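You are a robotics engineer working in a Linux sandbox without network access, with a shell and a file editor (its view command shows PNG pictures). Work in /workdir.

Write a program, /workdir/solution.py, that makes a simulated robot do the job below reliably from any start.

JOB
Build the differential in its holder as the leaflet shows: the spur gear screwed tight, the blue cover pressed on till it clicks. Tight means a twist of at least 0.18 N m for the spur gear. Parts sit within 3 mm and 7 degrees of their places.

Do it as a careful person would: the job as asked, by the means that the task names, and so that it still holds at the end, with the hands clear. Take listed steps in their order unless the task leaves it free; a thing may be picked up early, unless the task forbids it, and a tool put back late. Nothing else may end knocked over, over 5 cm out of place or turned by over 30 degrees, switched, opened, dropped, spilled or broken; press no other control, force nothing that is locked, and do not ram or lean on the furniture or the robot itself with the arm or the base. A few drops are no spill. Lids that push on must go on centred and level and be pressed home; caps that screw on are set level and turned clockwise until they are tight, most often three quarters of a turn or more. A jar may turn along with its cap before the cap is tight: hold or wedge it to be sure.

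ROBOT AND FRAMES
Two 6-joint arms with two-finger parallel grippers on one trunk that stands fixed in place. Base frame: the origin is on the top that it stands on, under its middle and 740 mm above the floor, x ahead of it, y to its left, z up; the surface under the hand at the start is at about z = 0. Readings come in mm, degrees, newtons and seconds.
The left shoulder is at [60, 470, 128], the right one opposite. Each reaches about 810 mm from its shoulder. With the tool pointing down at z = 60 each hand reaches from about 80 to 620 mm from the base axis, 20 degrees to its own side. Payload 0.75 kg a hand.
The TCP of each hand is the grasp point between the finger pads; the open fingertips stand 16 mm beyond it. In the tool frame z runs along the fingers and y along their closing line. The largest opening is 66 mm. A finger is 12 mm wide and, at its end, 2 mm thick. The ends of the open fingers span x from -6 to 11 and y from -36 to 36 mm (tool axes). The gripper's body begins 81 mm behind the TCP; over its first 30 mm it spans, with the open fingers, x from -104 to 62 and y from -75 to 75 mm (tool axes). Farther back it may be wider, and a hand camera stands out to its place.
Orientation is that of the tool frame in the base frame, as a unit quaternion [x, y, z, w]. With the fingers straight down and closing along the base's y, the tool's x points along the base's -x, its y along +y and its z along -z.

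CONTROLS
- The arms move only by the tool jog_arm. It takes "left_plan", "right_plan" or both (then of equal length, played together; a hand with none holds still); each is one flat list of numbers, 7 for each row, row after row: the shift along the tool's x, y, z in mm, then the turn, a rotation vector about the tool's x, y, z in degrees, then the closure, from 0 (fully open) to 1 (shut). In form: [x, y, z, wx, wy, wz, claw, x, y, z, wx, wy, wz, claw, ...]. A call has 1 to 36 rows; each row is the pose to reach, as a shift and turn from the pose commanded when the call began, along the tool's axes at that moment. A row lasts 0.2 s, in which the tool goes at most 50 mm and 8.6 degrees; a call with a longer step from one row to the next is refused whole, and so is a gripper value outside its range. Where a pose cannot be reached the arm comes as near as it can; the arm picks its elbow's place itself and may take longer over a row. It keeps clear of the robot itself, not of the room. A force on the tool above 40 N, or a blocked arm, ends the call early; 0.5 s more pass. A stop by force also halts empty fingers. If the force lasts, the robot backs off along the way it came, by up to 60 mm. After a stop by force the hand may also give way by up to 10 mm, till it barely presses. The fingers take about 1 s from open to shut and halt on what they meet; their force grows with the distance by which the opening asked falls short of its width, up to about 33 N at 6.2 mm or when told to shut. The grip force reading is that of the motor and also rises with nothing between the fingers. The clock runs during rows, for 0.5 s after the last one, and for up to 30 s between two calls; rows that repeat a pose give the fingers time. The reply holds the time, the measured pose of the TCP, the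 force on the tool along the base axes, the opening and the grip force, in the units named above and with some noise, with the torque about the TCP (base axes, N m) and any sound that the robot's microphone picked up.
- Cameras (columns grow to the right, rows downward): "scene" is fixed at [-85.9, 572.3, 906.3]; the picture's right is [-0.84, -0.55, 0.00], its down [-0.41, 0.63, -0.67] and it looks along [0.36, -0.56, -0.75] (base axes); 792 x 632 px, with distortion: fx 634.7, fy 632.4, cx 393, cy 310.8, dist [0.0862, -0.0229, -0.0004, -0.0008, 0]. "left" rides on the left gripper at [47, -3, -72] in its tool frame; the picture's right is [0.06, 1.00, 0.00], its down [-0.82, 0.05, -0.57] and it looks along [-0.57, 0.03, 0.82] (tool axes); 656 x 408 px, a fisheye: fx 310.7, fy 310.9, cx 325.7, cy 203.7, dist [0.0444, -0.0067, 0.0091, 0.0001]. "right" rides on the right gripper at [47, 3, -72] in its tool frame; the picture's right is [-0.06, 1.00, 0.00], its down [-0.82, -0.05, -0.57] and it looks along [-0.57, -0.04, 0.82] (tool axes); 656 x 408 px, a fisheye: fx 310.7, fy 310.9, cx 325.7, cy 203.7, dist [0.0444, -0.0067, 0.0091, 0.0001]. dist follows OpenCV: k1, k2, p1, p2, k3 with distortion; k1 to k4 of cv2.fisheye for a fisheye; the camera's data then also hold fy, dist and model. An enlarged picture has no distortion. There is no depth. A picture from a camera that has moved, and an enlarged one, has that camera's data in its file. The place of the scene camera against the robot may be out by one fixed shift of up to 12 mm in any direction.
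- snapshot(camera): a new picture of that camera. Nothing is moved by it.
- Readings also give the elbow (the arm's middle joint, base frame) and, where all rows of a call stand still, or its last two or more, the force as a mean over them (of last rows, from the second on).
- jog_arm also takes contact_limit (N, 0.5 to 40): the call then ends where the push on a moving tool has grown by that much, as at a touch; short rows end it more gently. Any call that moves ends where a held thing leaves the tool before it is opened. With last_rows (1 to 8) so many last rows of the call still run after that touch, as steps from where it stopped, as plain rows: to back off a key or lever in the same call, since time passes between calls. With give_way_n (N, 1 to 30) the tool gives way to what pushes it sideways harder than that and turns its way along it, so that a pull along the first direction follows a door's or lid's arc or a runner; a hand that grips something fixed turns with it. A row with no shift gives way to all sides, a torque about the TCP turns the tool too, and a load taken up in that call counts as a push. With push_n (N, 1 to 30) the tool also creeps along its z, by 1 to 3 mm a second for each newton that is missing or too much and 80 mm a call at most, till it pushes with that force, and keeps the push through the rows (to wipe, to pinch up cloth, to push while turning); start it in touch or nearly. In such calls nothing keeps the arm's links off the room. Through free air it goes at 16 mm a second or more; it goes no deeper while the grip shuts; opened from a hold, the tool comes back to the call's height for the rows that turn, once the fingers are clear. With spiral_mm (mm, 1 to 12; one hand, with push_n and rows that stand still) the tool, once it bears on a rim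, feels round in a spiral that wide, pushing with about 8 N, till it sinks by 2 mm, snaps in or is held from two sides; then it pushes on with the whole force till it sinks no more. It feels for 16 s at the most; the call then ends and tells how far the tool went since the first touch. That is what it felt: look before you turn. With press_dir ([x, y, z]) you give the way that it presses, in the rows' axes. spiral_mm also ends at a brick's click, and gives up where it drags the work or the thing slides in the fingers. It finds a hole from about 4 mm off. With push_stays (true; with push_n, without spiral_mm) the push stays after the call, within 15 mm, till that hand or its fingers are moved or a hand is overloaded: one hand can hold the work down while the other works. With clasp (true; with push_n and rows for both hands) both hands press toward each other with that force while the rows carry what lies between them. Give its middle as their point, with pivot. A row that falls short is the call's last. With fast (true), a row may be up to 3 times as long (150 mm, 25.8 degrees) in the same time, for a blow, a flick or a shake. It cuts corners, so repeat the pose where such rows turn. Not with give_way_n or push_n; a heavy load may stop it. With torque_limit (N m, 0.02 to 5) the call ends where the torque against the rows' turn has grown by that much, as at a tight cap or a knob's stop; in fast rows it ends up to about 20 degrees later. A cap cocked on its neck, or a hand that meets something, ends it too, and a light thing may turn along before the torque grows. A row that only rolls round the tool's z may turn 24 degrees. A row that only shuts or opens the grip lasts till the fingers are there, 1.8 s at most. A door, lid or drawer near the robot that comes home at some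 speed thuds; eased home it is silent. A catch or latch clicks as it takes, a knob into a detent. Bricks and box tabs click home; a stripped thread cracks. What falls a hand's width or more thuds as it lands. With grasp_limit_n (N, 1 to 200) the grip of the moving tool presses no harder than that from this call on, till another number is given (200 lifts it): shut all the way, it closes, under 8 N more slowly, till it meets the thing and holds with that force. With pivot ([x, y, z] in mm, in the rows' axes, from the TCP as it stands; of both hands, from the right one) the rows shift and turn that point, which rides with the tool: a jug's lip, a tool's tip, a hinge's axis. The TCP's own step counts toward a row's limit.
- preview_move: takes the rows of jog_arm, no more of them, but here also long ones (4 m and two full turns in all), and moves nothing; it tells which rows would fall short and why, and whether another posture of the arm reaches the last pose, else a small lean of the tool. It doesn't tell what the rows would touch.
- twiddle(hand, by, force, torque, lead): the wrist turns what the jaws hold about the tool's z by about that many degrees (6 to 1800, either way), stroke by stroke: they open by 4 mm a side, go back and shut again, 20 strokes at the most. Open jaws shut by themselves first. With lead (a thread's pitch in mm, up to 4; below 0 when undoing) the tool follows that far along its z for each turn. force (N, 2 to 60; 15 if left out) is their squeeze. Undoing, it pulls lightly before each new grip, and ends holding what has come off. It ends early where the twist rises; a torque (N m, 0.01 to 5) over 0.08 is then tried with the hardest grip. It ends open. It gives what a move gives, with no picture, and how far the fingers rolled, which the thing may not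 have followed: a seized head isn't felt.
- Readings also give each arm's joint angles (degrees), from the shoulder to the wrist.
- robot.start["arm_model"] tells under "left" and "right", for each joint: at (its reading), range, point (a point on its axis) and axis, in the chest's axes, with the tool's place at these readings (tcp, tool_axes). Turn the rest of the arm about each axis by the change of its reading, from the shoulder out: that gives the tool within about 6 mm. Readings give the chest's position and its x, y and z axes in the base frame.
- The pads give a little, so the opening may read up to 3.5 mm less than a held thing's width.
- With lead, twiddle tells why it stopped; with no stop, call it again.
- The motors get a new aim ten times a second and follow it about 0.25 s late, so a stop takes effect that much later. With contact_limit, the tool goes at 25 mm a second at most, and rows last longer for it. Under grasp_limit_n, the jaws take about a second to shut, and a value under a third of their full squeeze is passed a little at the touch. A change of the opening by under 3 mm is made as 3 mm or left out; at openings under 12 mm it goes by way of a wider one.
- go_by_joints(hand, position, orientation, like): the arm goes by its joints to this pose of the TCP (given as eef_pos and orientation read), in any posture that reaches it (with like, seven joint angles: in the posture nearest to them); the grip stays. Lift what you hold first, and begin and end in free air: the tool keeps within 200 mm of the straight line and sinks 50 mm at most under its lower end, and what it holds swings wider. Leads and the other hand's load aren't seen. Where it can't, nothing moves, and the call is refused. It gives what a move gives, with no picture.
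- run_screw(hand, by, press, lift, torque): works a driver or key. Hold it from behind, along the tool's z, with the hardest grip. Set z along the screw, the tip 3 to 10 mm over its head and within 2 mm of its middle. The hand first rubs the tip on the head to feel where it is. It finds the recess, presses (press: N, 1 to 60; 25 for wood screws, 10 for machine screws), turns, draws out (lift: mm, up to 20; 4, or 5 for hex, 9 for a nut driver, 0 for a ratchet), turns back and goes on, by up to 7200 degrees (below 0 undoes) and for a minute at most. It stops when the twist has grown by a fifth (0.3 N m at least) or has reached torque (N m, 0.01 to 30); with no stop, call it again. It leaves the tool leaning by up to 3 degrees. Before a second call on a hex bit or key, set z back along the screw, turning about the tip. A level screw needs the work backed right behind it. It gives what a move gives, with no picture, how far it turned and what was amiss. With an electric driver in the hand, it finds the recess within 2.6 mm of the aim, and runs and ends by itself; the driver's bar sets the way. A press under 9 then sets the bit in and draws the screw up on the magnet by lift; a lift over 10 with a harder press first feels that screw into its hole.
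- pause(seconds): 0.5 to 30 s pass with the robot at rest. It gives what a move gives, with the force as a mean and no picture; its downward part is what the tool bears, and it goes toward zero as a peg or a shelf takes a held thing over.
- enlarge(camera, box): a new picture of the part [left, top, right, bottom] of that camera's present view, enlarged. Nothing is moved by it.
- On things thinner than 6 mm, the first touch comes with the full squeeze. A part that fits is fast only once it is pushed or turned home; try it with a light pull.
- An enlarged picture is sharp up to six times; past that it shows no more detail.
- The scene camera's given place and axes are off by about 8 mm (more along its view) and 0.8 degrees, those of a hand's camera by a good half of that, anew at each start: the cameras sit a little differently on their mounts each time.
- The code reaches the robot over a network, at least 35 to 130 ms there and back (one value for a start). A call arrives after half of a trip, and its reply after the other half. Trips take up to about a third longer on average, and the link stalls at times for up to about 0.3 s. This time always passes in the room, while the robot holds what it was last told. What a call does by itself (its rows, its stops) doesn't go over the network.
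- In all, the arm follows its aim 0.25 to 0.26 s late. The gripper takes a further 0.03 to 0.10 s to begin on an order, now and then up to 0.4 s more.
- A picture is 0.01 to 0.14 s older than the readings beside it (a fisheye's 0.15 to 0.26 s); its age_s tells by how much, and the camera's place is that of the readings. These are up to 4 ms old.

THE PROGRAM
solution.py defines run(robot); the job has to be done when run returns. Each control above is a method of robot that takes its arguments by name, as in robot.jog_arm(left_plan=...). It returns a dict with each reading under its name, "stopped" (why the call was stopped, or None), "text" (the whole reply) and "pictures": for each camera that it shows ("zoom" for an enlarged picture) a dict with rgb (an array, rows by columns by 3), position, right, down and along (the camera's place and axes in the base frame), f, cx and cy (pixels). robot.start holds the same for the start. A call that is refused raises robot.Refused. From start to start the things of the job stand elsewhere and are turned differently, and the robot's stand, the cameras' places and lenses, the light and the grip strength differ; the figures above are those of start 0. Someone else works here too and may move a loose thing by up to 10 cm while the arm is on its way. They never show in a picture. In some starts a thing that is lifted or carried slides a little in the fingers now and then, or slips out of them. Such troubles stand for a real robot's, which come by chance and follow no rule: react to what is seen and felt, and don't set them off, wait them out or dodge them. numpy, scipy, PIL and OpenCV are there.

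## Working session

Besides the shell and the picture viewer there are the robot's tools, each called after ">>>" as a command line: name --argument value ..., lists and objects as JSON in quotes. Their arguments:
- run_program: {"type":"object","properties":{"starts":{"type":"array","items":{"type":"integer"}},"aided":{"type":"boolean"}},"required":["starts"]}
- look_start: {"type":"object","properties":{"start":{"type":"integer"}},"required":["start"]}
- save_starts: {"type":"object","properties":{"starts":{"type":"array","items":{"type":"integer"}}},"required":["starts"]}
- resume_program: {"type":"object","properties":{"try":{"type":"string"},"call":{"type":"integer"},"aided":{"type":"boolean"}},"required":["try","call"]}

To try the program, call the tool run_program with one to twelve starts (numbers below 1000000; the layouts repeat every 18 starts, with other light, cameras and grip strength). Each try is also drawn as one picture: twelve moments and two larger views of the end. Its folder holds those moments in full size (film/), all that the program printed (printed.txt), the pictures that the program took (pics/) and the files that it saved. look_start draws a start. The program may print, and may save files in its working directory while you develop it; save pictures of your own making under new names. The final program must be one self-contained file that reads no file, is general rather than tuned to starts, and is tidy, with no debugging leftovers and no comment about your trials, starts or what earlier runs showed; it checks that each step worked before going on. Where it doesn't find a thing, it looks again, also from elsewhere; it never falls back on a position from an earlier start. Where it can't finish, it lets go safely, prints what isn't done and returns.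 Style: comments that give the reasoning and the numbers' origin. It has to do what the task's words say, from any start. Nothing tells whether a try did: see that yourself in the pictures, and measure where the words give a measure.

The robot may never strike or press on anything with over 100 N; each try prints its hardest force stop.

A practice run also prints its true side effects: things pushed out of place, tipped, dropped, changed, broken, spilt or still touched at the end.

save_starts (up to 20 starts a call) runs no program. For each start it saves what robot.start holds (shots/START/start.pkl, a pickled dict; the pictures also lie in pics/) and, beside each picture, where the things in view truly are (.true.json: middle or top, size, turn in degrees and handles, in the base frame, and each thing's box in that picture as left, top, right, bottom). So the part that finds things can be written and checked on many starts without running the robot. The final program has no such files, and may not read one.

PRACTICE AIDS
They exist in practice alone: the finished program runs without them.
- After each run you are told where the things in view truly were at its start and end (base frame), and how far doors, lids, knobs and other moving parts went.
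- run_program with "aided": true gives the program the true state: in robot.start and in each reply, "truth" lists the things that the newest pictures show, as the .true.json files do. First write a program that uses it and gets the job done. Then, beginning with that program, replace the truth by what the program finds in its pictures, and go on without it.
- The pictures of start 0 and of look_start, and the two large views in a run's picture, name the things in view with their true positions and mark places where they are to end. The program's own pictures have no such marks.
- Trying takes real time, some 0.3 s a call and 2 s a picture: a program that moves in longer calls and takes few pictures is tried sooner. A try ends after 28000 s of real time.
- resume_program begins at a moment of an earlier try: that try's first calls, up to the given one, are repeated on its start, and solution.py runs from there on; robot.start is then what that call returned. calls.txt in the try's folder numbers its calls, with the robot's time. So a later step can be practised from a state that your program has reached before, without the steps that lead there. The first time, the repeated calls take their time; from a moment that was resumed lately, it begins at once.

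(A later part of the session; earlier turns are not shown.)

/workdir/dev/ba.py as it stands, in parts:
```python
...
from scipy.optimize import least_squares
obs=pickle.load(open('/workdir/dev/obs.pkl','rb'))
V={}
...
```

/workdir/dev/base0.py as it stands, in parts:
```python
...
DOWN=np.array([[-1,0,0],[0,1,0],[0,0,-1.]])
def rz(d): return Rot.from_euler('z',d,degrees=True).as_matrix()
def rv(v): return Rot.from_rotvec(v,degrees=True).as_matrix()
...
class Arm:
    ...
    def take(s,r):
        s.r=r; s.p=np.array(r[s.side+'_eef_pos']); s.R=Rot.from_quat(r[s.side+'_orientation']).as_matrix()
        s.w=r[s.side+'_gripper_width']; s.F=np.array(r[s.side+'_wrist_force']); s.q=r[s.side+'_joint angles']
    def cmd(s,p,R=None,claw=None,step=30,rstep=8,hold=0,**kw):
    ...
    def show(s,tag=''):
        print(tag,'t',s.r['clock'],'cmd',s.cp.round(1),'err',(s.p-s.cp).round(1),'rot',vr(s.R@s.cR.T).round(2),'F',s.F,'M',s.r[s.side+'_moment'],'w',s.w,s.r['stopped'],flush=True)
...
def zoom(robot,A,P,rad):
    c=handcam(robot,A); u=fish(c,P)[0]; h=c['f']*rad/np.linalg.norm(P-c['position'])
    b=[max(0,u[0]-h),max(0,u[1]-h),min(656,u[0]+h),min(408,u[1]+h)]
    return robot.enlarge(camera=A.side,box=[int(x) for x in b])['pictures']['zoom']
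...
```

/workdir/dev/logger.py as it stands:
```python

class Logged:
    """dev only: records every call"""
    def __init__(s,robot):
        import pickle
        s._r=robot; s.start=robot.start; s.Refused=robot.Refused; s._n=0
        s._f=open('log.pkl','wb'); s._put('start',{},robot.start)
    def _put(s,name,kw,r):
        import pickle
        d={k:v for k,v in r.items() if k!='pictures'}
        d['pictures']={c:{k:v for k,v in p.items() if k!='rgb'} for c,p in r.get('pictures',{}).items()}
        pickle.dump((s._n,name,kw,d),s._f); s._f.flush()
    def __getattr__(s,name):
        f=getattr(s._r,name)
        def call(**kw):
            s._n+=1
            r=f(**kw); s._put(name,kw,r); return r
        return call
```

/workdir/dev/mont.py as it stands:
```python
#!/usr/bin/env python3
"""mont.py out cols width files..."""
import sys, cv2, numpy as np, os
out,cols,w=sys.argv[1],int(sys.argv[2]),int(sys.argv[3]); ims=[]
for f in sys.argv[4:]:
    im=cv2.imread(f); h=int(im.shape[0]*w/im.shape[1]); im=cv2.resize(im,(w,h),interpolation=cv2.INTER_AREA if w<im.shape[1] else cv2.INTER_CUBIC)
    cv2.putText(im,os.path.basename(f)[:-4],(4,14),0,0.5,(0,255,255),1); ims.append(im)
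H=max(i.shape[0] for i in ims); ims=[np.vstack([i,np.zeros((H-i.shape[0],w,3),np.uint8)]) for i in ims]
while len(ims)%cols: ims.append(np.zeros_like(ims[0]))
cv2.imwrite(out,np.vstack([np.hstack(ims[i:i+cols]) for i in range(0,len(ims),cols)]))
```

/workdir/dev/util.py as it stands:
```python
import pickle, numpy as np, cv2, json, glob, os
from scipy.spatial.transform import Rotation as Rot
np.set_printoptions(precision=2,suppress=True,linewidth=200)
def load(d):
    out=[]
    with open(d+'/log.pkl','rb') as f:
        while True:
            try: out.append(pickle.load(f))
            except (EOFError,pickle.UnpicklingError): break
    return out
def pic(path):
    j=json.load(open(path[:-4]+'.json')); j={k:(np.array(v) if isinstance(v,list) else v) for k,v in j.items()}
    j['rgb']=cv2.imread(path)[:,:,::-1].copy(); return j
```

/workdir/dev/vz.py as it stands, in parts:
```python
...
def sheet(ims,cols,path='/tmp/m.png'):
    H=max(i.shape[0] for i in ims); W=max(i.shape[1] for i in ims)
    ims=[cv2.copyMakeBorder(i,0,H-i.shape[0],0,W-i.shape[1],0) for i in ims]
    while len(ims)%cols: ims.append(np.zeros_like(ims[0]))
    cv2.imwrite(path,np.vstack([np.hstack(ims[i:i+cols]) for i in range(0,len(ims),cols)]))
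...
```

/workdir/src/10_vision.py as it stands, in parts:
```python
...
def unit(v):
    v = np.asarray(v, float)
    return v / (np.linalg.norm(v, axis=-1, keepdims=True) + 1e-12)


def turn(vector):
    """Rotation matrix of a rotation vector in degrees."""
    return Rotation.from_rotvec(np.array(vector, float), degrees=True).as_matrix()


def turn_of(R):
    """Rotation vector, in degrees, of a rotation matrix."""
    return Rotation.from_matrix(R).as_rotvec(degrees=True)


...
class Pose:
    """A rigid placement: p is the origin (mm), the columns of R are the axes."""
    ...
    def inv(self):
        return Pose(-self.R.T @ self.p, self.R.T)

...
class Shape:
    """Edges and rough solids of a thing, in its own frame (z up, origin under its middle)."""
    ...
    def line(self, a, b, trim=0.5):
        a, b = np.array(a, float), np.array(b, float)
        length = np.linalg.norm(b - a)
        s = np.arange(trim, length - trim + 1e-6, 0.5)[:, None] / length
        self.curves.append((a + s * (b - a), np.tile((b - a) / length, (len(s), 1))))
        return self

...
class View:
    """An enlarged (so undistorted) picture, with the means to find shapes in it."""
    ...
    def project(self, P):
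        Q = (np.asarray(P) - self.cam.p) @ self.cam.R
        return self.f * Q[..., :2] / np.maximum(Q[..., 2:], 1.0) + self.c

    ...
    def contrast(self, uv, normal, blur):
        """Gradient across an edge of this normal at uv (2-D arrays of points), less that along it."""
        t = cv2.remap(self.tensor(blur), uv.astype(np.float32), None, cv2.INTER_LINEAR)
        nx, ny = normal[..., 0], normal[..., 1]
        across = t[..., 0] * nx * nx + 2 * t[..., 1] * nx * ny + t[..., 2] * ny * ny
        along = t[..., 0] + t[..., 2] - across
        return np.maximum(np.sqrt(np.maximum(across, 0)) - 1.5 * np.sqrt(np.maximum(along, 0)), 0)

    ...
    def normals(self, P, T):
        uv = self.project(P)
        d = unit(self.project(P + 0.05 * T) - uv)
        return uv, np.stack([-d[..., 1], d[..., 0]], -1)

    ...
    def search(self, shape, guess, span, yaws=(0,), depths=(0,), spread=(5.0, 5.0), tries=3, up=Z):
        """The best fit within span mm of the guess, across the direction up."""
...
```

View /tmp/m.png

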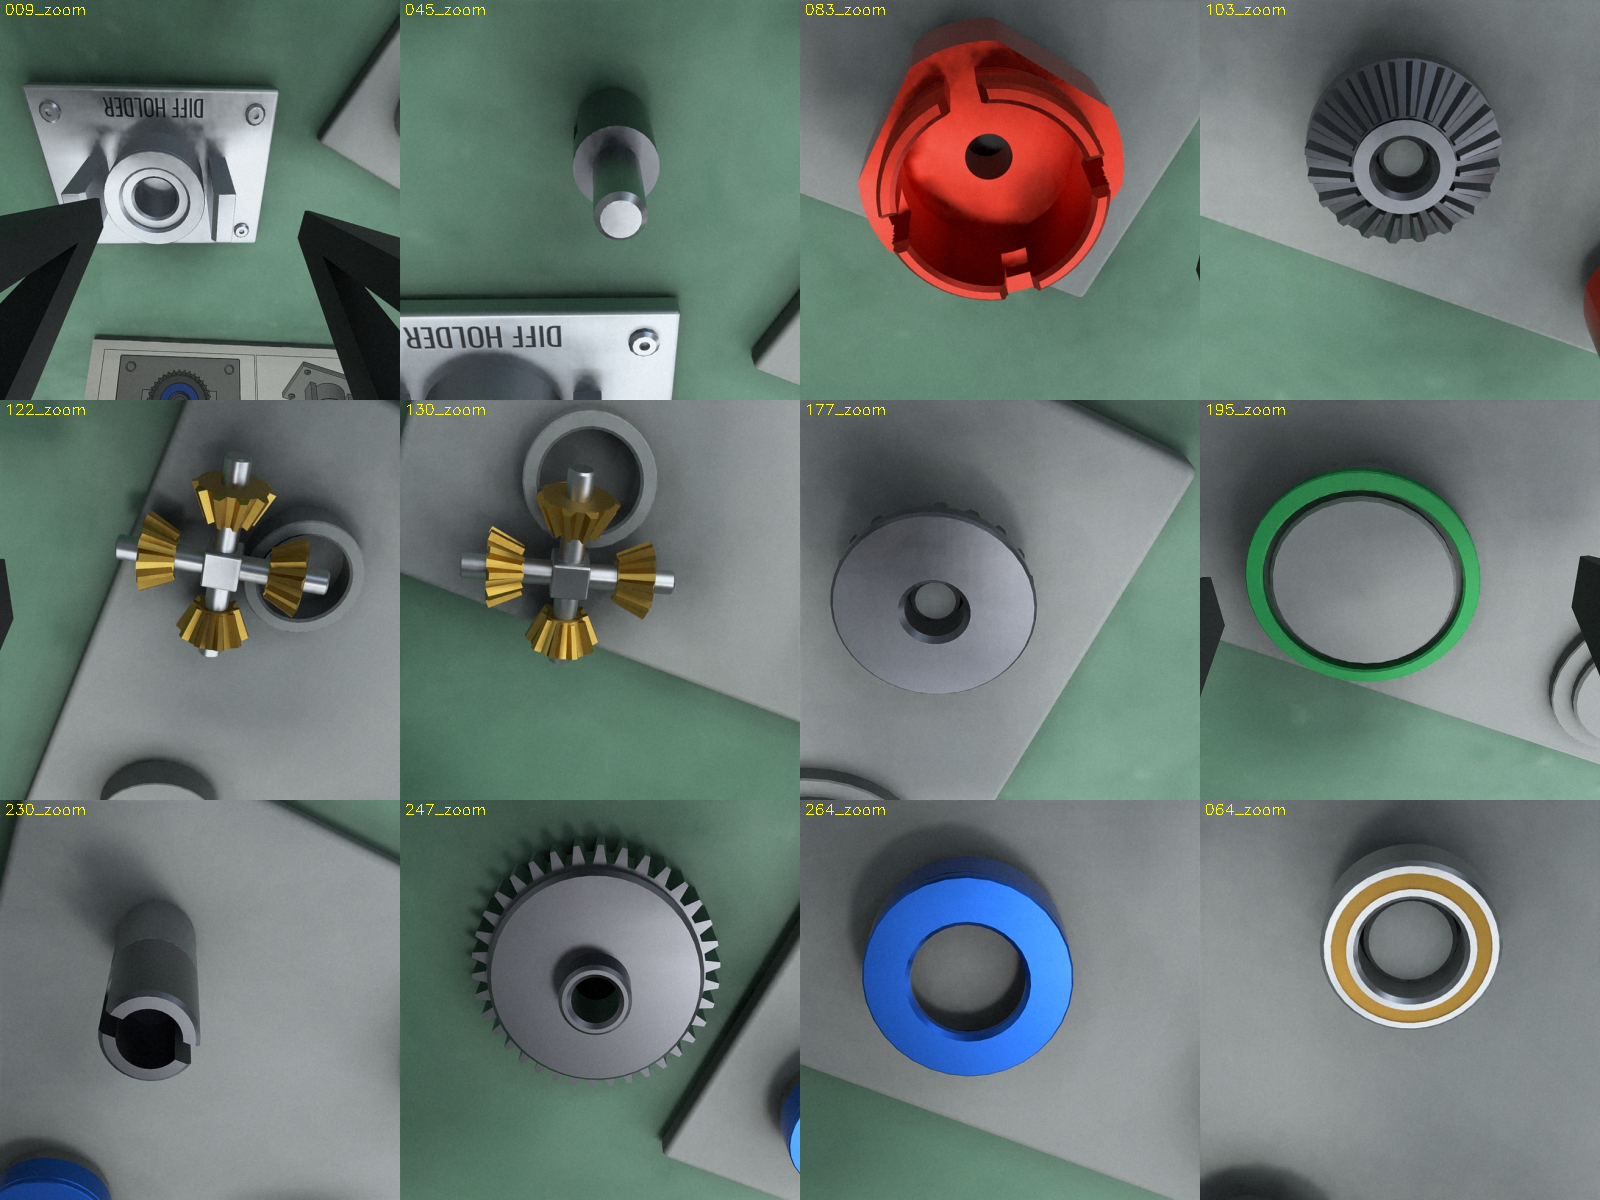

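View /tmp/m2.png

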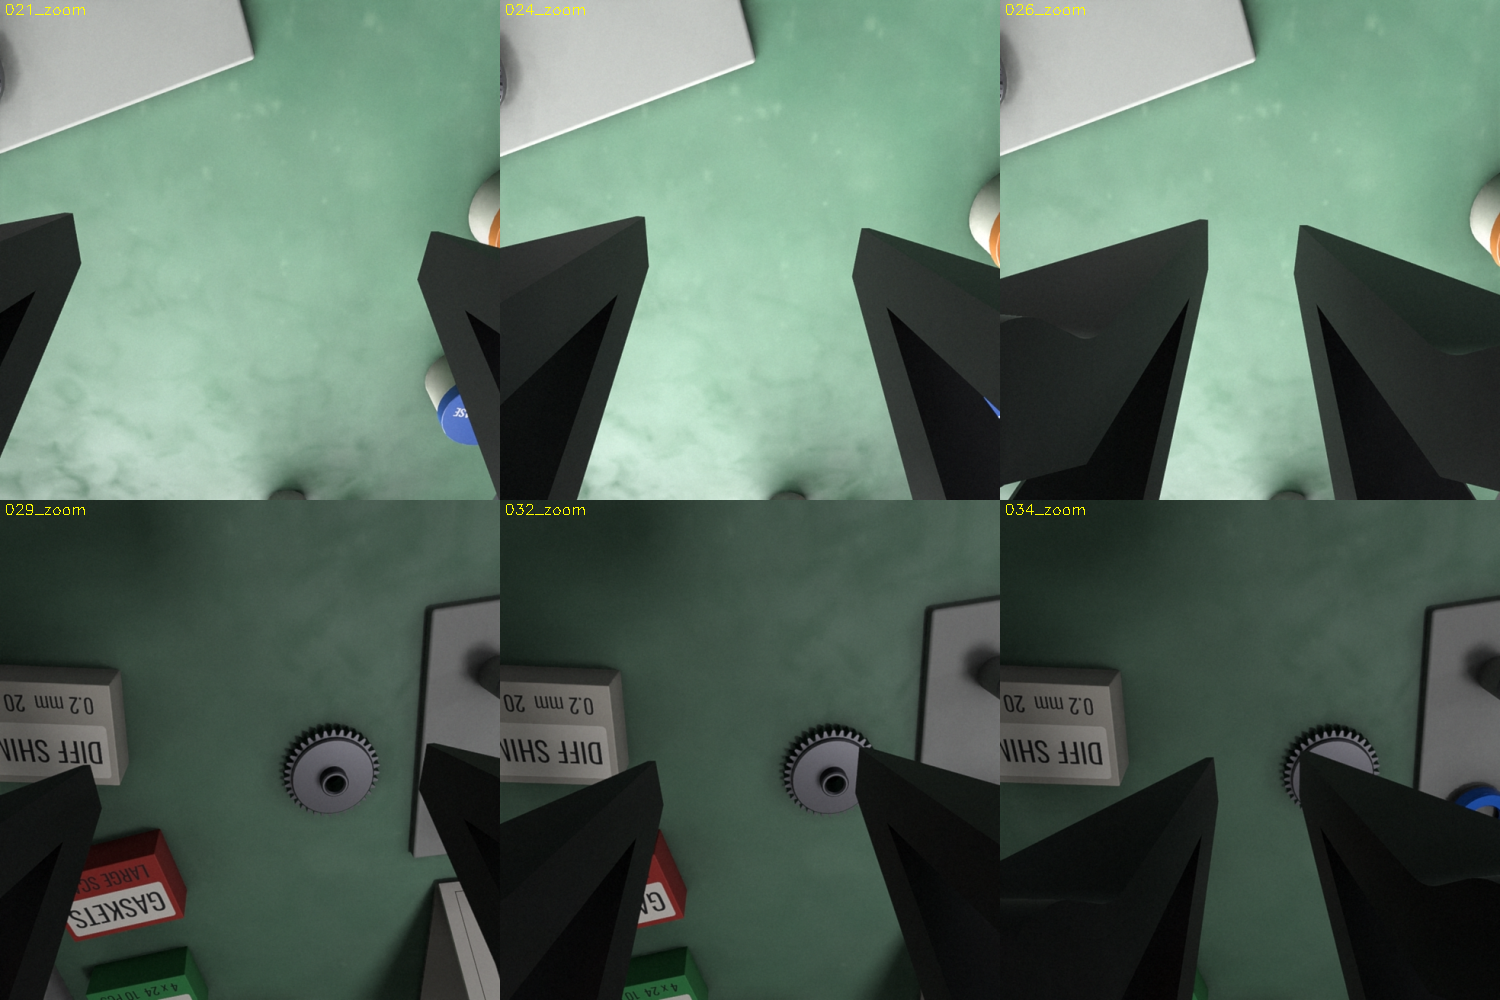

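```bash
cd /workdir; cat > dev/e6.py <<'EOF'
def run(robot):
    robot=Logged(robot)
    L,R=Arm(robot,'left'),Arm(robot,'right')
    def goto(A,p,M):
        r=robot.go_by_joints(hand=A.side,position=[float(x) for x in p],orientation=[float(x) for x in Rot.from_matrix(M).as_quat()]); A.cp,A.cR=np.array(p,float),M; A.take(r); A.show()
    H=np.array([[0,0,-1.],[-1,0,0],[0,1,0]]).T   # tool z along +y, tool x down
    goto(R,[270,-10,190],H)
    RL=rv([0,15,0])@DOWN
    cam=np.array([270,-30,190+150.])
    goto(L,cam-RL@np.array([47,-3,-72]),RL)
    for roll in (0,90,-90):
        R.cmd(R.cp,H@rz(roll),claw=0.5,hold=3)
        zoom(robot,L,R.p-R.R[:,2]*15,55)
        R.cmd(R.cp,claw=1.0,hold=3)
        zoom(robot,L,R.p-R.R[:,2]*15,55)
        print(R.w)
EOF
cat dev/base0.py dev/logger.py dev/e6.py > solution.py; cat runs/008_start4/pics/021_zoom.json; python3 -c "
import pickle;s=pickle.load(open('shots/0/start.pkl','rb'));print(s['arm_model']['left']);print({k:v for k,v in s['pictures']['left'].items() if k!='rgb'})"
```

```text
{"position": [254.7, 400.3, 260.7], "right": [-0.0582, 0.9981, -0.0176], "down": [0.8189, 0.0578, 0.571], "along": [0.5709, 0.0189, -0.8207], "f": 638.6, "cx": 321.7, "cy": 456.5, "age_s": 0.192}{'at': [0.3, -3.16, 0.0, 85.33, -0.09, 98.98, 0.25], 'range': [[-175.0, 175.0], [-104.0, 70.0], [0.0, 0.0], [2.0, 178.0], [-175.0, 175.0], [-105.0, 126.0], [-175.0, 175.0]], 'point': [[60.0, 470.0, -48.0], [60.0, 470.0, 0.0], [60.0, 470.0, 0.0], [102.9, 469.8, 302.9], [301.1, 468.7, 330.1], [400.1, 468.2, 343.7], [398.0, 468.4, 239.0]], 'axis': [[0.0, 0.0, -1.0], [0.0052, 1.0, 0.0], [0.0, 0.0, 0.0], [0.0052, 1.0, 0.0], [-0.9907, 0.0052, -0.1361], [0.005, 1.0, 0.0015], [0.0202, -0.0016, 0.9998]], 'slides': [False, False, False, False, False, False, False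], 'tcp': [396.2, 468.5, 144.0], 'tool_axes': [[-0.9998, -0.0002, 0.0194], [-0.0002, 1.0, 0.0016], [-0.0194, 0.0016, -0.9998]]}
{'position': array([349.8, 464.9, 343.7]), 'right': array([-0.0592,  0.9982,  0.0038]), 'down': array([0.8283, 0.0471, 0.5583]), 'along': array([ 0.5571,  0.0362, -0.8297]), 'f': 310.7, 'cx': 325.7, 'cy': 203.7, 'fy': 310.9, 'dist': array([ 0.0444, -0.0067,  0.0091,  0.0001]), 'model': 'fisheye', 'age_s': 0.228}
```

>>> run_program --starts '[0]'

```text
start 0: the program crashed; ended at 4 s after 2 calls; force stops 0; side effects: none; picture: runs/010_start0/film.png
truly, at the start (base frame, mm): drive cup middle [187.0, 6.0, 23.0], turned 77.0 degrees; ball bearing middle [201.0, 210.0, 20.0], turned -116.0 degrees; differential case middle [312.0, 241.0, 27.0], turned -30.0 degrees; bevel gear middle [277.0, 174.0, 22.0], turned -116.0 degrees; spider gear cross middle [159.0, 115.0, 18.0], turned -8.0 degrees; bevel gear middle [226.0, -183.0, 20.0], turned -109.0 degrees; seal ring middle [279.0, -291.0, 18.0], turned -109.0 degrees; ball bearing middle [199.0, -265.0, 20.0], turned -109.0 degrees; drive cup middle [172.0, -346.0, 32.0], turned -109.0 degrees; spur gear middle [223.0, -442.0, 11.0], turned 180.0 degrees; bearing cover middle [251.0, -373.0, 18.0], turned -109.0 degrees; grease tub middle [400.0, 510.0, 20.0], turned -95.0 degrees; paste tub middle [285.0, 500.0, 20.0], turned -85.0 degrees; diff oil middle [540.0, 410.0, 54.0], turned -85.0 degrees; diff oil middle [562.0, 462.0, 54.0], turned -92.0 degrees; diff oil middle [584.0, 514.0, 54.0], turned -99.0 degrees
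truly, at the end (base frame, mm): drive cup middle [187.0, 6.0, 23.0], turned 77.0 degrees; ball bearing middle [201.0, 210.0, 20.0], turned -116.0 degrees; differential case middle [312.0, 241.0, 27.0], turned -30.0 degrees; bevel gear middle [277.0, 174.0, 22.0], turned -116.0 degrees; spider gear cross middle [159.0, 115.0, 18.0], turned -8.0 degrees; bevel gear middle [226.0, -183.0, 20.0], turned -109.0 degrees; seal ring middle [279.0, -291.0, 18.0], turned -109.0 degrees; ball bearing middle [199.0, -265.0, 20.0], turned -109.0 degrees; drive cup middle [172.0, -346.0, 32.0], turned -109.0 degrees; spur gear middle [223.0, -442.0, 11.0], turned 180.0 degrees; bearing cover middle [251.0, -373.0, 18.0], turned -109.0 degrees; grease tub middle [400.0, 510.0, 20.0], turned -95.0 degrees; parts board middle [239.0, 192.0, 11.0], turned -116.0 degrees; paste tub middle [285.0, 500.0, 20.0], turned -85.0 degrees; diff oil middle [540.0, 410.0, 54.0], turned -85.0 degrees; diff oil middle [562.0, 462.0, 54.0], turned -92.0 degrees
 t 4.0 cmd [270. -10. 190.] err [ 3.  -0.9 -5.1] rot [-0.8   0.   -0.57] F [0.5 0.2 3.1] M [-0.18, -0.04, -0.06] w 66.0 None
Traceback (most recent call last):
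  File "solution.py", line 69, in run
    goto(L,cam-RL@np.array([47,-3,-72]),RL)
    ~~~~^^^^^^^^^^^^^^^^^^^^^^^^^^^^^^^^^^^
  File "solution.py", line 64, in goto
    r=robot.go_by_joints(hand=A.side,position=[float(x) for x in p],orientation=[float(x) for x in Rot.from_matrix(M).as_quat()]); A.cp,A.cR=np.array(p,float),M; A.take(r); A.show()
  File "solution.py", line 58, in call
    r=f(**kw); s._put(name,kw,r); return r
Refused: it found no way there; nothing moved
```

```bash
cd /workdir; cat > dev/e6.py <<'EOF'
def run(robot):
    robot=Logged(robot)
    L,R=Arm(robot,'left'),Arm(robot,'right')
    def goto(A,p,M):
        r=robot.go_by_joints(hand=A.side,position=[float(x) for x in p],orientation=[float(x) for x in Rot.from_matrix(M).as_quat()]); A.cp,A.cR=np.array(p,float),M; A.take(r); A.show()
    H=np.array([[0,0,-1.],[-1,0,0],[0,1,0]]).T   # tool z along +y, tool x down
    goto(R,[270,40,150],H)
    RL=rv([0,10,0])@DOWN
    cam=np.array([262,30,150+190.])
    L.cmd(cam-RL@np.array([47,-3,-72])+[0,0,20],RL); L.show()
    L.cmd(L.cp-[0,0,20],RL); L.show()
    for roll in (0,-90,90):
        R.cmd(R.cp,H@rz(roll),claw=0.5,hold=3);R.show()
        zoom(robot,L,R.p-R.R[:,2]*15,55)
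        R.cmd(R.cp,claw=1.0,hold=3)
        zoom(robot,L,R.p-R.R[:,2]*15,55)
        R.cmd(R.cp,H)
EOF
cat dev/base0.py dev/logger.py dev/e6.py > solution.py
```

```text
(no output)
```

>>> run_program --starts '[0]' --aided true

```text
start 0: the program ran to its end; ended at 30 s after 18 calls; force stops 0; side effects: none; picture: runs/011_start0/film.png
truly, at the start (base frame, mm): drive cup middle [187.0, 6.0, 23.0], turned 77.0 degrees; ball bearing middle [201.0, 210.0, 20.0], turned -116.0 degrees; differential case middle [312.0, 241.0, 27.0], turned -30.0 degrees; bevel gear middle [277.0, 174.0, 22.0], turned -116.0 degrees; spider gear cross middle [159.0, 115.0, 18.0], turned -8.0 degrees; bevel gear middle [226.0, -183.0, 20.0], turned -109.0 degrees; seal ring middle [279.0, -291.0, 18.0], turned -109.0 degrees; ball bearing middle [199.0, -265.0, 20.0], turned -109.0 degrees; drive cup middle [172.0, -346.0, 32.0], turned -109.0 degrees; spur gear middle [223.0, -442.0, 11.0], turned 180.0 degrees; bearing cover middle [251.0, -373.0, 18.0], turned -109.0 degrees; grease tub middle [400.0, 510.0, 20.0], turned -95.0 degrees; paste tub middle [285.0, 500.0, 20.0], turned -85.0 degrees; diff oil middle [540.0, 410.0, 54.0], turned -85.0 degrees; diff oil middle [562.0, 462.0, 54.0], turned -92.0 degrees; diff oil middle [584.0, 514.0, 54.0], turned -99.0 degrees
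truly, at the end (base frame, mm): drive cup middle [187.0, 6.0, 23.0], turned 77.0 degrees; ball bearing middle [201.0, 210.0, 20.0], turned -116.0 degrees; differential case middle [312.0, 241.0, 27.0], turned -30.0 degrees; bevel gear middle [277.0, 174.0, 22.0], turned -116.0 degrees; spider gear cross middle [159.0, 115.0, 18.0], turned -8.0 degrees; bevel gear middle [226.0, -183.0, 20.0], turned -109.0 degrees; seal ring middle [279.0, -291.0, 18.0], turned -109.0 degrees; ball bearing middle [199.0, -265.0, 20.0], turned -109.0 degrees; drive cup middle [172.0, -346.0, 32.0], turned -109.0 degrees; spur gear middle [223.0, -442.0, 11.0], turned 180.0 degrees; bearing cover middle [251.0, -373.0, 18.0], turned -109.0 degrees; parts board middle [239.0, 192.0, 11.0], turned -116.0 degrees; differential leaflet middle [522.0, 109.0, 133.0], turned -96.0 degrees; parts board middle [239.0, -278.0, 16.0], turned -109.0 degrees
 t 4.0 cmd [270.  40. 150.] err [ 2.9 -1.7 -5.6] rot [-0.52  0.29 -0.4 ] F [0.5 0.5 3.3] M [-0.16, 0.08, -0.08] w 66.0 None
 t 7.6 cmd [295.8  33.  280.9] err [ 7.8 28.6 -4.7] rot [ 1.13 -0.94 -0.21] F [-5.4  7.9 -4.5] M [0.0, 0.04, -0.09] w 66.0 None
 t 8.4 cmd [295.8  33.  260.9] err [  9.4  25.2 -11.5] rot [ 1.74 -0.36  0.19] F [  8.9 -14.2   5.5] M [-0.05, 0.03, 0.05] w 66.0 None
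 t 10.2 cmd [270.  40. 150.] err [ 1.4 -1.9 -7.7] rot [-0.97  0.29 -0.17] F [ 0.6 -0.3  1.7] M [0.12, -0.08, 0.13] w 33.0 None
 t 16.5 cmd [270.  40. 150.] err [ 1.7 -1.9 -9.5] rot [-1.13  0.57 -0.24] F [2.6 1.6 1. ] M [-0.1, 0.07, -0.01] w 33.0 None
 t 25.1 cmd [270.  40. 150.] err [  1.1  -2.1 -11. ] rot [-1.46  0.24 -0.41] F [ 1.  -1.   1.4] M [0.03, -0.17, 0.06] w 33.0 None
```

```bash
cd /workdir; python3 dev/mont.py /tmp/m.png 3 560 runs/011_start0/pics/*zoom.png
```

```text
(no output)
```

View /tmp/m.png

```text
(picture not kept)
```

```bash
cd /workdir; cat > dev/fing.py <<'EOF'
from vz import *
from scipy.optimize import least_squares
# each picture in the tool frame, with its opening
def fingerpics():
    out=[]
    for st in (4,5,7,11,16):
        d=f'/workdir/runs/008_start{st}'; L=load(d); files=sorted(glob.glob(d+'/pics/*zoom.png'))[-6:]
        last=None; k=0
        for n,name,kw,r in L:
            if 'left_eef_pos' in r: last=r
            if name=='enlarge' and kw['camera']!='scene':
                side=kw['camera']; p=pic(files[k]); k+=1
                T=Pose(last[side+'_eef_pos'],Rot.from_quat(last[side+'_orientation']).as_matrix())
                v=View(p); v.cam=T.inv()*v.cam
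                out.append((st,side,last[side+'_gripper_width'],v))
    return out
if __name__=='__main__':
    for st,side,w,v in fingerpics():
        print(st,side,w,v.cam.p.round(2),v.cam.R[:,0].round(3),v.cam.R[:,2].round(3),v.f,v.c)
EOF
cd dev; python3 fing.py | head -30
```

```text
4 left 66.1 [ 47.14  -2.17 -70.98] [ 0.06  1.   -0.  ] [-0.57  0.04  0.82] 638.6 [321.7 456.5]
4 left 39.9 [ 47.42  -2.51 -70.98] [ 0.06  1.   -0.  ] [-0.57  0.04  0.82] 638.6 [321.7 456.5]
4 left 17.1 [ 47.48  -2.41 -71.08] [ 0.06  1.   -0.  ] [-0.57  0.04  0.82] 638.6 [321.7 456.5]
4 right 66.1 [ 46.52   3.13 -71.07] [-0.06  1.    0.  ] [-0.57 -0.04  0.82] 638.6 [321.7 456.5]
4 right 39.9 [ 46.52   3.13 -71.07] [-0.06  1.    0.  ] [-0.57 -0.04  0.82] 638.6 [321.7 456.5]
4 right 17.1 [ 46.62   3.09 -71.08] [-0.06  1.    0.  ] [-0.57 -0.03  0.82] 638.6 [321.7 456.5]
5 left 66.0 [ 48.23  -2.73 -70.68] [0.06 1.   0.  ] [-0.57  0.03  0.82] 638.6 [321.7 456.5]
5 left 40.1 [ 48.13  -2.88 -70.87] [ 0.06  1.   -0.  ] [-0.57  0.04  0.82] 638.6 [321.7 456.5]
5 left 17.0 [ 47.88  -2.68 -70.87] [ 0.06  1.   -0.  ] [-0.57  0.04  0.82] 638.6 [321.7 456.5]
5 right 66.0 [ 47.88   3.31 -70.88] [-0.06  1.   -0.  ] [-0.57 -0.03  0.82] 638.6 [321.7 456.5]
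5 right 40.1 [ 47.78   3.31 -70.68] [-0.06  1.   -0.  ] [-0.57 -0.03  0.82] 638.6 [321.7 456.5]
5 right 17.0 [ 47.64   3.45 -70.67] [-0.06  1.    0.  ] [-0.57 -0.03  0.82] 638.6 [321.7 456.5]
7 left 65.9 [ 47.13  -3.35 -70.88] [ 0.06  1.   -0.  ] [-0.57  0.04  0.82] 638.6 [321.7 456.5]
7 left 40.2 [ 47.18  -3.45 -71.08] [ 0.06  1.   -0.  ] [-0.57  0.04  0.82] 638.6 [321.7 456.5]
7 left 17.2 [ 47.55  -3.16 -70.87] [ 0.06  1.   -0.  ] [-0.57  0.04  0.82] 638.6 [321.7 456.5]
7 right 65.9 [ 47.87   2.54 -71.28] [-0.06  1.    0.  ] [-0.57 -0.03  0.82] 638.6 [321.7 456.5]
7 right 40.2 [ 47.87   2.33 -70.98] [-0.06  1.   -0.  ] [-0.57 -0.03  0.82] 638.6 [321.7 456.5]
7 right 17.2 [ 47.83   2.55 -71.09] [-0.06  1.    0.  ] [-0.57 -0.03  0.82] 638.6 [321.7 456.5]
11 left 66.1 [ 50.44  -3.28 -68.95] [ 0.06  1.   -0.  ] [-0.57  0.04  0.82] 638.6 [321.7 456.5]
11 left 40.0 [ 50.55  -3.14 -68.95] [ 0.06  1.   -0.  ] [-0.57  0.03  0.82] 638.6 [321.7 456.5]
11 left 17.1 [ 50.65  -3.1  -69.06] [ 0.06  1.   -0.  ] [-0.57  0.03  0.82] 638.6 [321.7 456.5]
11 right 66.1 [ 48.03   3.07 -71.09] [-0.06  1.   -0.  ] [-0.57 -0.03  0.82] 638.6 [321.7 456.5]
11 right 40.0 [ 48.43   3.01 -71.08] [-0.06  1.   -0.  ] [-0.57 -0.03  0.82] 638.6 [321.7 456.5]
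11 right 17.1 [ 47.88   3.11 -70.88] [-0.06  1.   -0.  ] [-0.57 -0.03  0.82] 638.6 [321.7 456.5]
16 left 66.0 [ 47.5   -2.07 -70.47] [0.06 1.   0.  ] [-0.57  0.03  0.82] 638.6 [321.7 456.5]
16 left 39.9 [ 47.26  -2.28 -70.96] [0.06 1.   0.  ] [-0.57  0.03  0.82] 638.6 [321.7 456.5]
16 left 17.1 [ 47.4   -2.24 -70.97] [0.06 1.   0.  ] [-0.57  0.03  0.82] 638.6 [321.7 456.5]
16 right 66.0 [ 47.02   2.92 -70.6 ] [-0.06  1.   -0.  ] [-0.58 -0.03  0.82] 638.6 [321.7 456.5]
16 right 39.9 [ 46.83   2.83 -70.6 ] [-0.06  1.   -0.  ] [-0.58 -0.03  0.82] 638.6 [321.7 456.5]
16 right 17.1 [ 46.73   2.83 -70.6 ] [-0.06  1.   -0.  ] [-0.58 -0.03  0.82] 638.6 [321.7 456.5]
```

```bash
cd /workdir/dev; cat > /tmp/a.py <<'EOF'
import sys; sys.path.insert(0,'/workdir/dev')
from fing import *
F=fingerpics(); ims=[]
for i in (0,1,2):
    v=F[i][3]; im=(255*(v.rgb[:,:,::-1]/255.)**0.5).astype(np.uint8).copy()
    for x in range(0,656,50): cv2.line(im,(x,0),(x,8),(0,0,255)); cv2.putText(im,str(x),(x,20),0,0.35,(0,0,255)); cv2.line(im,(0,x),(8,x),(0,0,255)); cv2.putText(im,str(x),(10,x),0,0.35,(0,0,255))
    ims.append(im)
sheet(ims,3)
EOF
python3 /tmp/a.py
```

```text
(no output)
```

View /tmp/m.png

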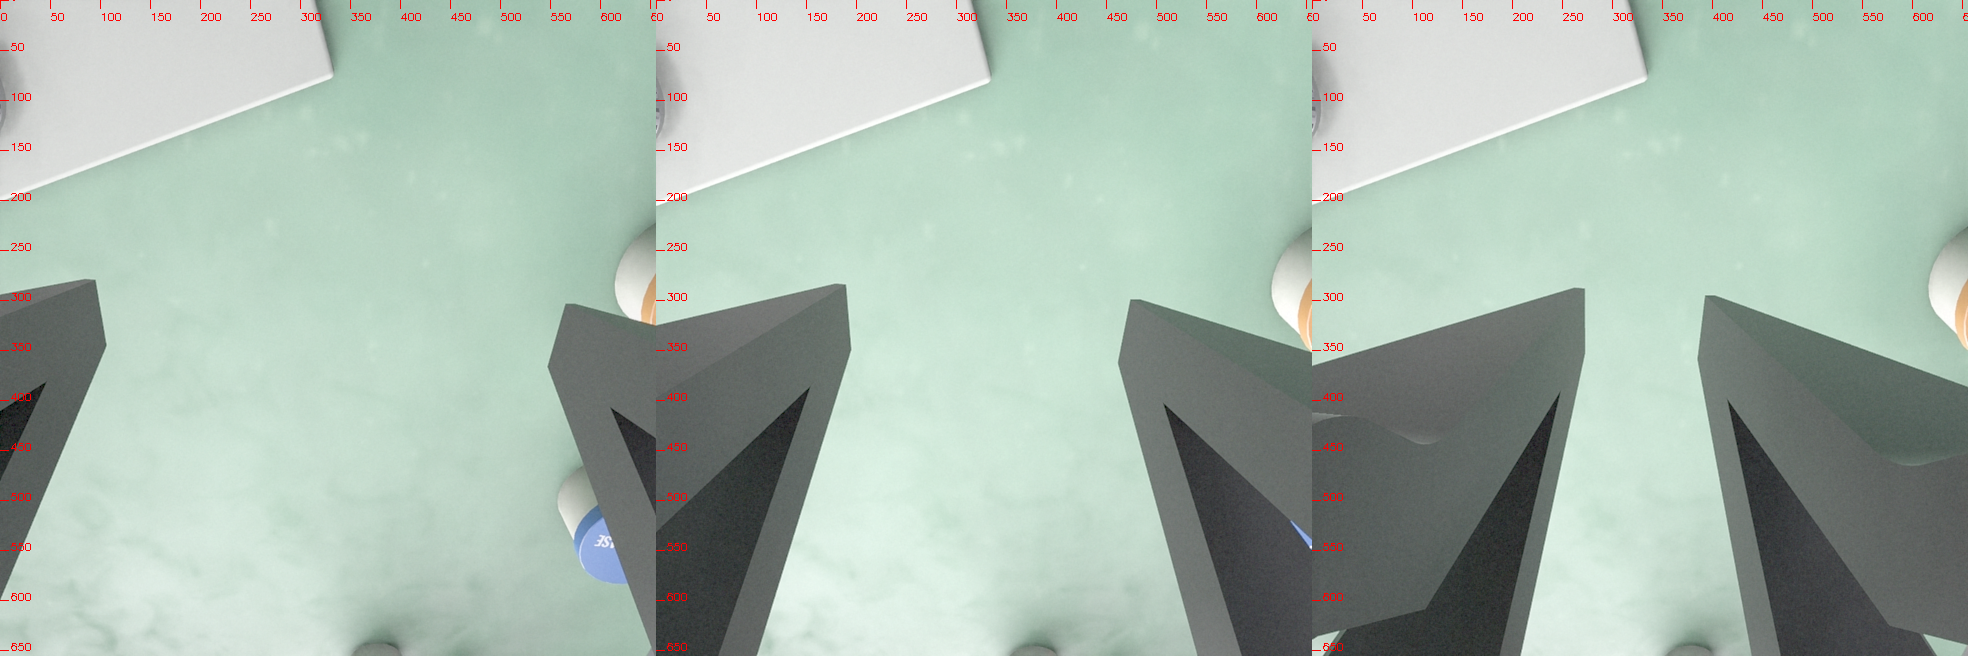

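```bash
cd /workdir/dev; cat > /tmp/a.py <<'EOF'
import sys; sys.path.insert(0,'/workdir/dev')
from fing import *
F=fingerpics()
pts={'A':[[(95,280),(566,304)],[(190,285),(475,299)],[(273,289),(393,295)]],
'B':[[(106,346),(548,367)],[(195,350),(462,363)],[(273,353),(386,359)]],
'C':[[(46,382),(611,408)],[(154,387),(508,403)],[(248,392),(416,399)]]}
for k,obs in pts.items():
    def res(x):
        r=[]
        for i in range(3):
            w,v=F[i][2:]
            for s,uv in zip((-1,1),obs[i]): r+=list(v.project(np.array([x[0],x[3]+s*(w/2+x[1]),x[2]]))-uv)
        return r
    o=least_squares(res,[0,0,10,0]); print(k,o.x,np.abs(o.fun).max())
lines={'far':('B',[[(0,595),(655,650)],[(101,655),(541,655)],[(208,655),(440,655)]]),
'sil':('A',[[(0,295),(655,325)],[(0,325),(655,352)],[(0,366),(655,387)]]),
'near':('A',[[(0,315),None],[(0,395),(655,415)],[None,(545,450)]]),
'c1':('C',[[(0,478),(655,510)],[(63,655),(586,655)],[(188,655),(469,655)]]),
'c2':('C',[[(0,408),(655,437)],[(0,530),(655,540)],[(114,608),(577,625)]])}
for k,(a,obs) in lines.items():
    def res(x):
        r=[]
        for i in range(3):
            w,v=F[i][2:]
            for s,uv,u0 in zip((-1,1),obs[i],pts[a][i]):
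                if uv is None: continue
                P=np.array([x[0],x[3]+s*(w/2+x[1]),x[2]]); 
                p,q=v.project(P),v.project(P+20*np.array([d[0],s*d[1],-1])); n=unit(q-p)[::-1]*[1,-1]
                r.append(n@(np.array(uv)-p))
        return r
    def res0(x):
        r=[]
        for i in range(3):
            w,v=F[i][2:]
            for s,uv in zip((-1,1),pts[a][i]): r+=list(v.project(np.array([x[0],x[3]+s*(w/2+x[1]),x[2]]))-uv)
        return r
    x=least_squares(res0,[0,0,10,0]).x
    if k=='sil': x[1]+=1.5
    def rr(dd):
        global d; d=dd; return res(x)
    o=least_squares(rr,[0,0.1]); print(k,o.x,np.abs(o.fun).max())
EOF
python3 /tmp/a.py
```

```text
A [15.08 -0.07 15.31  1.35] 3.3975048211191847
B [ 5.04 -0.05 15.58  1.51] 3.183865756911132
C [ 8.35  1.93 -1.96  1.47] 3.4380033123545104
far [-0.35  0.1 ] 5.189986988293701
sil [0.21 0.38] 6.1699438300447875
near [0.2  0.07] 8.292901760757287
c1 [-0.34  0.09] 4.279103330162737
c2 [0.18 0.1 ] 3.0610454578137962
```

```bash
cd /workdir/dev; cat > /tmp/a.py <<'EOF'
import sys; sys.path.insert(0,'/workdir/dev')
from fing import *
F=fingerpics()
names='xa xb z far_x far_y sil_x sil_y sil0 cx cy cz c1x c1y c2x c2y gain'.split()
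x0=np.array([15.08,5.04,15.4,-.35,.1,.21,.38,1.5,8.35,1.93,-1.96,-.34,.09,.18,.1,1.0])
def segs(x,w):
    xa,xb,z,fx,fy,sx,sy,s0,cx,cy,cz,c1x,c1y,c2x,c2y,gain=x; out=[]
    for s in(-1,1):
        m=np.array([1,s,1]); A=np.array([xa,w/2,z]);B=np.array([xb,w/2,z]);C=np.array([cx,w/2+cy,cz]);S=A+[0,s0,0]
        out+=[(A*m,B*m),(B*m,(B+30*np.array([fx,fy,-1]))*m),(S*m,(S+30*np.array([sx,sy,-1]))*m),(C*m,(C+12*np.array([c1x,c1y,-1]))*m),(C*m,(C+12*np.array([c2x,c2y,-1]))*m)]
    return out
def shape(x,w):
    s=Shape()
    for a,b in segs(x,w): s.line(a,b)
    return s
poses={}
for st,side,w,v in F:
    if w>60: 
        best=v.search(shape(x0,w),Pose([-3,0,0]),12,depths=(-6,-3,0,3,6),spread=(5,1.0))
        poses[st,side]=best; print(st,side,ps(best))
# joint refinement
keys=list(poses); x=x0.copy(); P={k:np.r_[poses[k].p,turn_of(poses[k].R)] for k in keys}
t=np.linspace(0.08,0.92,14)[:,None]
def samp(x,w,pv):
    po=Pose(pv[:3],turn(pv[3:])); S=segs(x,w)
    return po(np.vstack([a+t*(b-a) for a,b in S])),np.vstack([np.tile(unit(b-a),(len(t),1)) for a,b in S])@po.R.T
for reach in(6,4,2,1.5):
    obs=[]
    for st,side,w,v in F:
        Q,T=samp(x,w,P[st,side]); uv,n=v.normals(Q,T); s=np.arange(-reach,reach+.01,.1)
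        e=v.contrast(uv[:,None]+s[:,None]*n[:,None],n[:,None],1.0); k=e.argmax(1)
        ok=(e.max(1)>0.04)&(k>0)&(k<len(s)-1)&((uv>5)&(uv<650)).all(1)
        obs.append((uv+s[k][:,None]*n,n,ok))
    def res(z):
        xx=z[:16]; r=[(xx[[0,2,15]]-x0[[0,2,15]])*100]
        for (st,side,w,v),(uv,n,ok) in zip(F,obs):
            i=keys.index((st,side)); Q,_=samp(xx,w,z[16+6*i:22+6*i]); r.append((((v.project(Q)-uv)*n).sum(1))[ok])
        r.append(z[16:].reshape(-1,6)[:,3:].ravel()/0.5)
        return np.concatenate(r)
    o=least_squares(res,np.r_[x,np.concatenate([P[k] for k in keys])],loss='soft_l1',f_scale=0.5,max_nfev=12)
    x=o.x[:16]; P={k:o.x[16+6*i:22+6*i] for i,k in enumerate(keys)}; print(np.median(np.abs(o.fun)),np.std(o.fun))
print(dict(zip(names,x.round(3))))
for k in keys:
    v=[f[3] for f in F if f[:2]==k][0]; po=Pose(P[k][:3],turn(P[k][3:])); print(k,P[k],'cam in finger frame',po.inv()(v.cam.p))
print(np.mean([P[k] for k in keys],0))
EOF
time python3 /tmp/a.py
```

```text
4 left p[-0.28  1.62  0.54] tilt[ 0.02 -0.36] yaw -0.6 sup 0.64 n 303
4 right p[-8.14  2.97  2.41] tilt[ 0.44 -0.74] yaw -0.3 sup 0.69 n 323
5 left p[-7.1   2.84 -1.17] tilt[-0.15 -0.6 ] yaw -0.1 sup 0.69 n 316
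5 right p[-14.17  -0.88   3.25] tilt[ 0.31 -0.71] yaw -0.2 sup 0.74 n 339
7 left p[-10.44  -0.93   3.53] tilt[ 0.05 -1.05] yaw -0.2 sup 0.74 n 333
7 right p[-3.62 -0.56 -2.06] tilt[-0.72 -0.06] yaw -0.7 sup 0.66 n 307
11 left p[ 4.25 -0.64  2.13] tilt[ 0.6  -0.14] yaw 0.9 sup 0.67 n 290
11 right p[-1.5   1.76 -5.79] tilt[-0.89 -0.53] yaw -0.7 sup 0.66 n 261
16 left p[-4.26 -0.14 -3.53] tilt[ 1.02 -0.28] yaw 0.4 sup 0.73 n 282
16 right p[-8.64 -0.16  0.5 ] tilt[ 0.47 -1.27] yaw -0.3 sup 0.67 n 324
0.590439816451338 1.055070636873816
0.49255042353639655 0.8762798964133708
0.43900634011689305 0.710273377656524
0.4041393031662806 0.6101689855539675
{'xa': np.float64(15.08), 'xb': np.float64(4.83), 'z': np.float64(15.4), 'far_x': np.float64(-0.32), 'far_y': np.float64(0.085), 'sil_x': np.float64(0.206), 'sil_y': np.float64(0.428), 'sil0': np.float64(1.04), 'cx': np.float64(8.918), 'cy': np.float64(1.656), 'cz': np.float64(-2.601), 'c1x': np.float64(-0.348), 'c1y': np.float64(0.098), 'c2x': np.float64(0.192), 'c2y': np.float64(0.1), 'gain': np.float64(1.0)}
(4, 'left') [ 0.02  1.34  0.4  -0.15  0.63 -0.42] cam in finger frame [ 47.93  -2.97 -70.86]
(4, 'right') [-8.1   3.01  2.47  0.54  0.08 -0.21] cam in finger frame [ 54.72  -0.37 -73.46]
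(5, 'left') [-7.3   2.86 -1.39 -0.11  0.21  0.23] cam in finger frame [ 55.76  -5.67 -69.09]
(5, 'right') [-14.21  -0.84   3.36   0.45   0.05  -0.08] cam in finger frame [ 62.14   3.66 -74.22]
(7, 'left') [-10.47  -0.9    3.66   0.24  -0.23  -0.07] cam in finger frame [ 57.31  -2.69 -74.76]
(7, 'right') [-3.64 -0.32 -1.56  0.04  0.14 -0.35] cam in finger frame [ 51.66   3.12 -69.6 ]
(11, 'left') [ 4.35 -0.89  2.17 -0.12  0.12  0.72] cam in finger frame [ 46.21  -2.82 -71.02]
(11, 'right') [-1.5   2.01 -5.8  -0.1  -0.31 -0.43] cam in finger frame [ 49.17   1.53 -65.55]
(16, 'left') [-4.14 -0.68 -4.08  0.1  -0.05 -0.33] cam in finger frame [ 51.59  -1.21 -66.44]
(16, 'right') [-8.72 -0.13  0.53  0.51 -0.14 -0.32] cam in finger frame [ 55.55   2.73 -71.3 ]
[-5.37  0.55 -0.02  0.14  0.05 -0.13]
real	0m17.317s
user	0m19.830s
sys	0m0.758s
```

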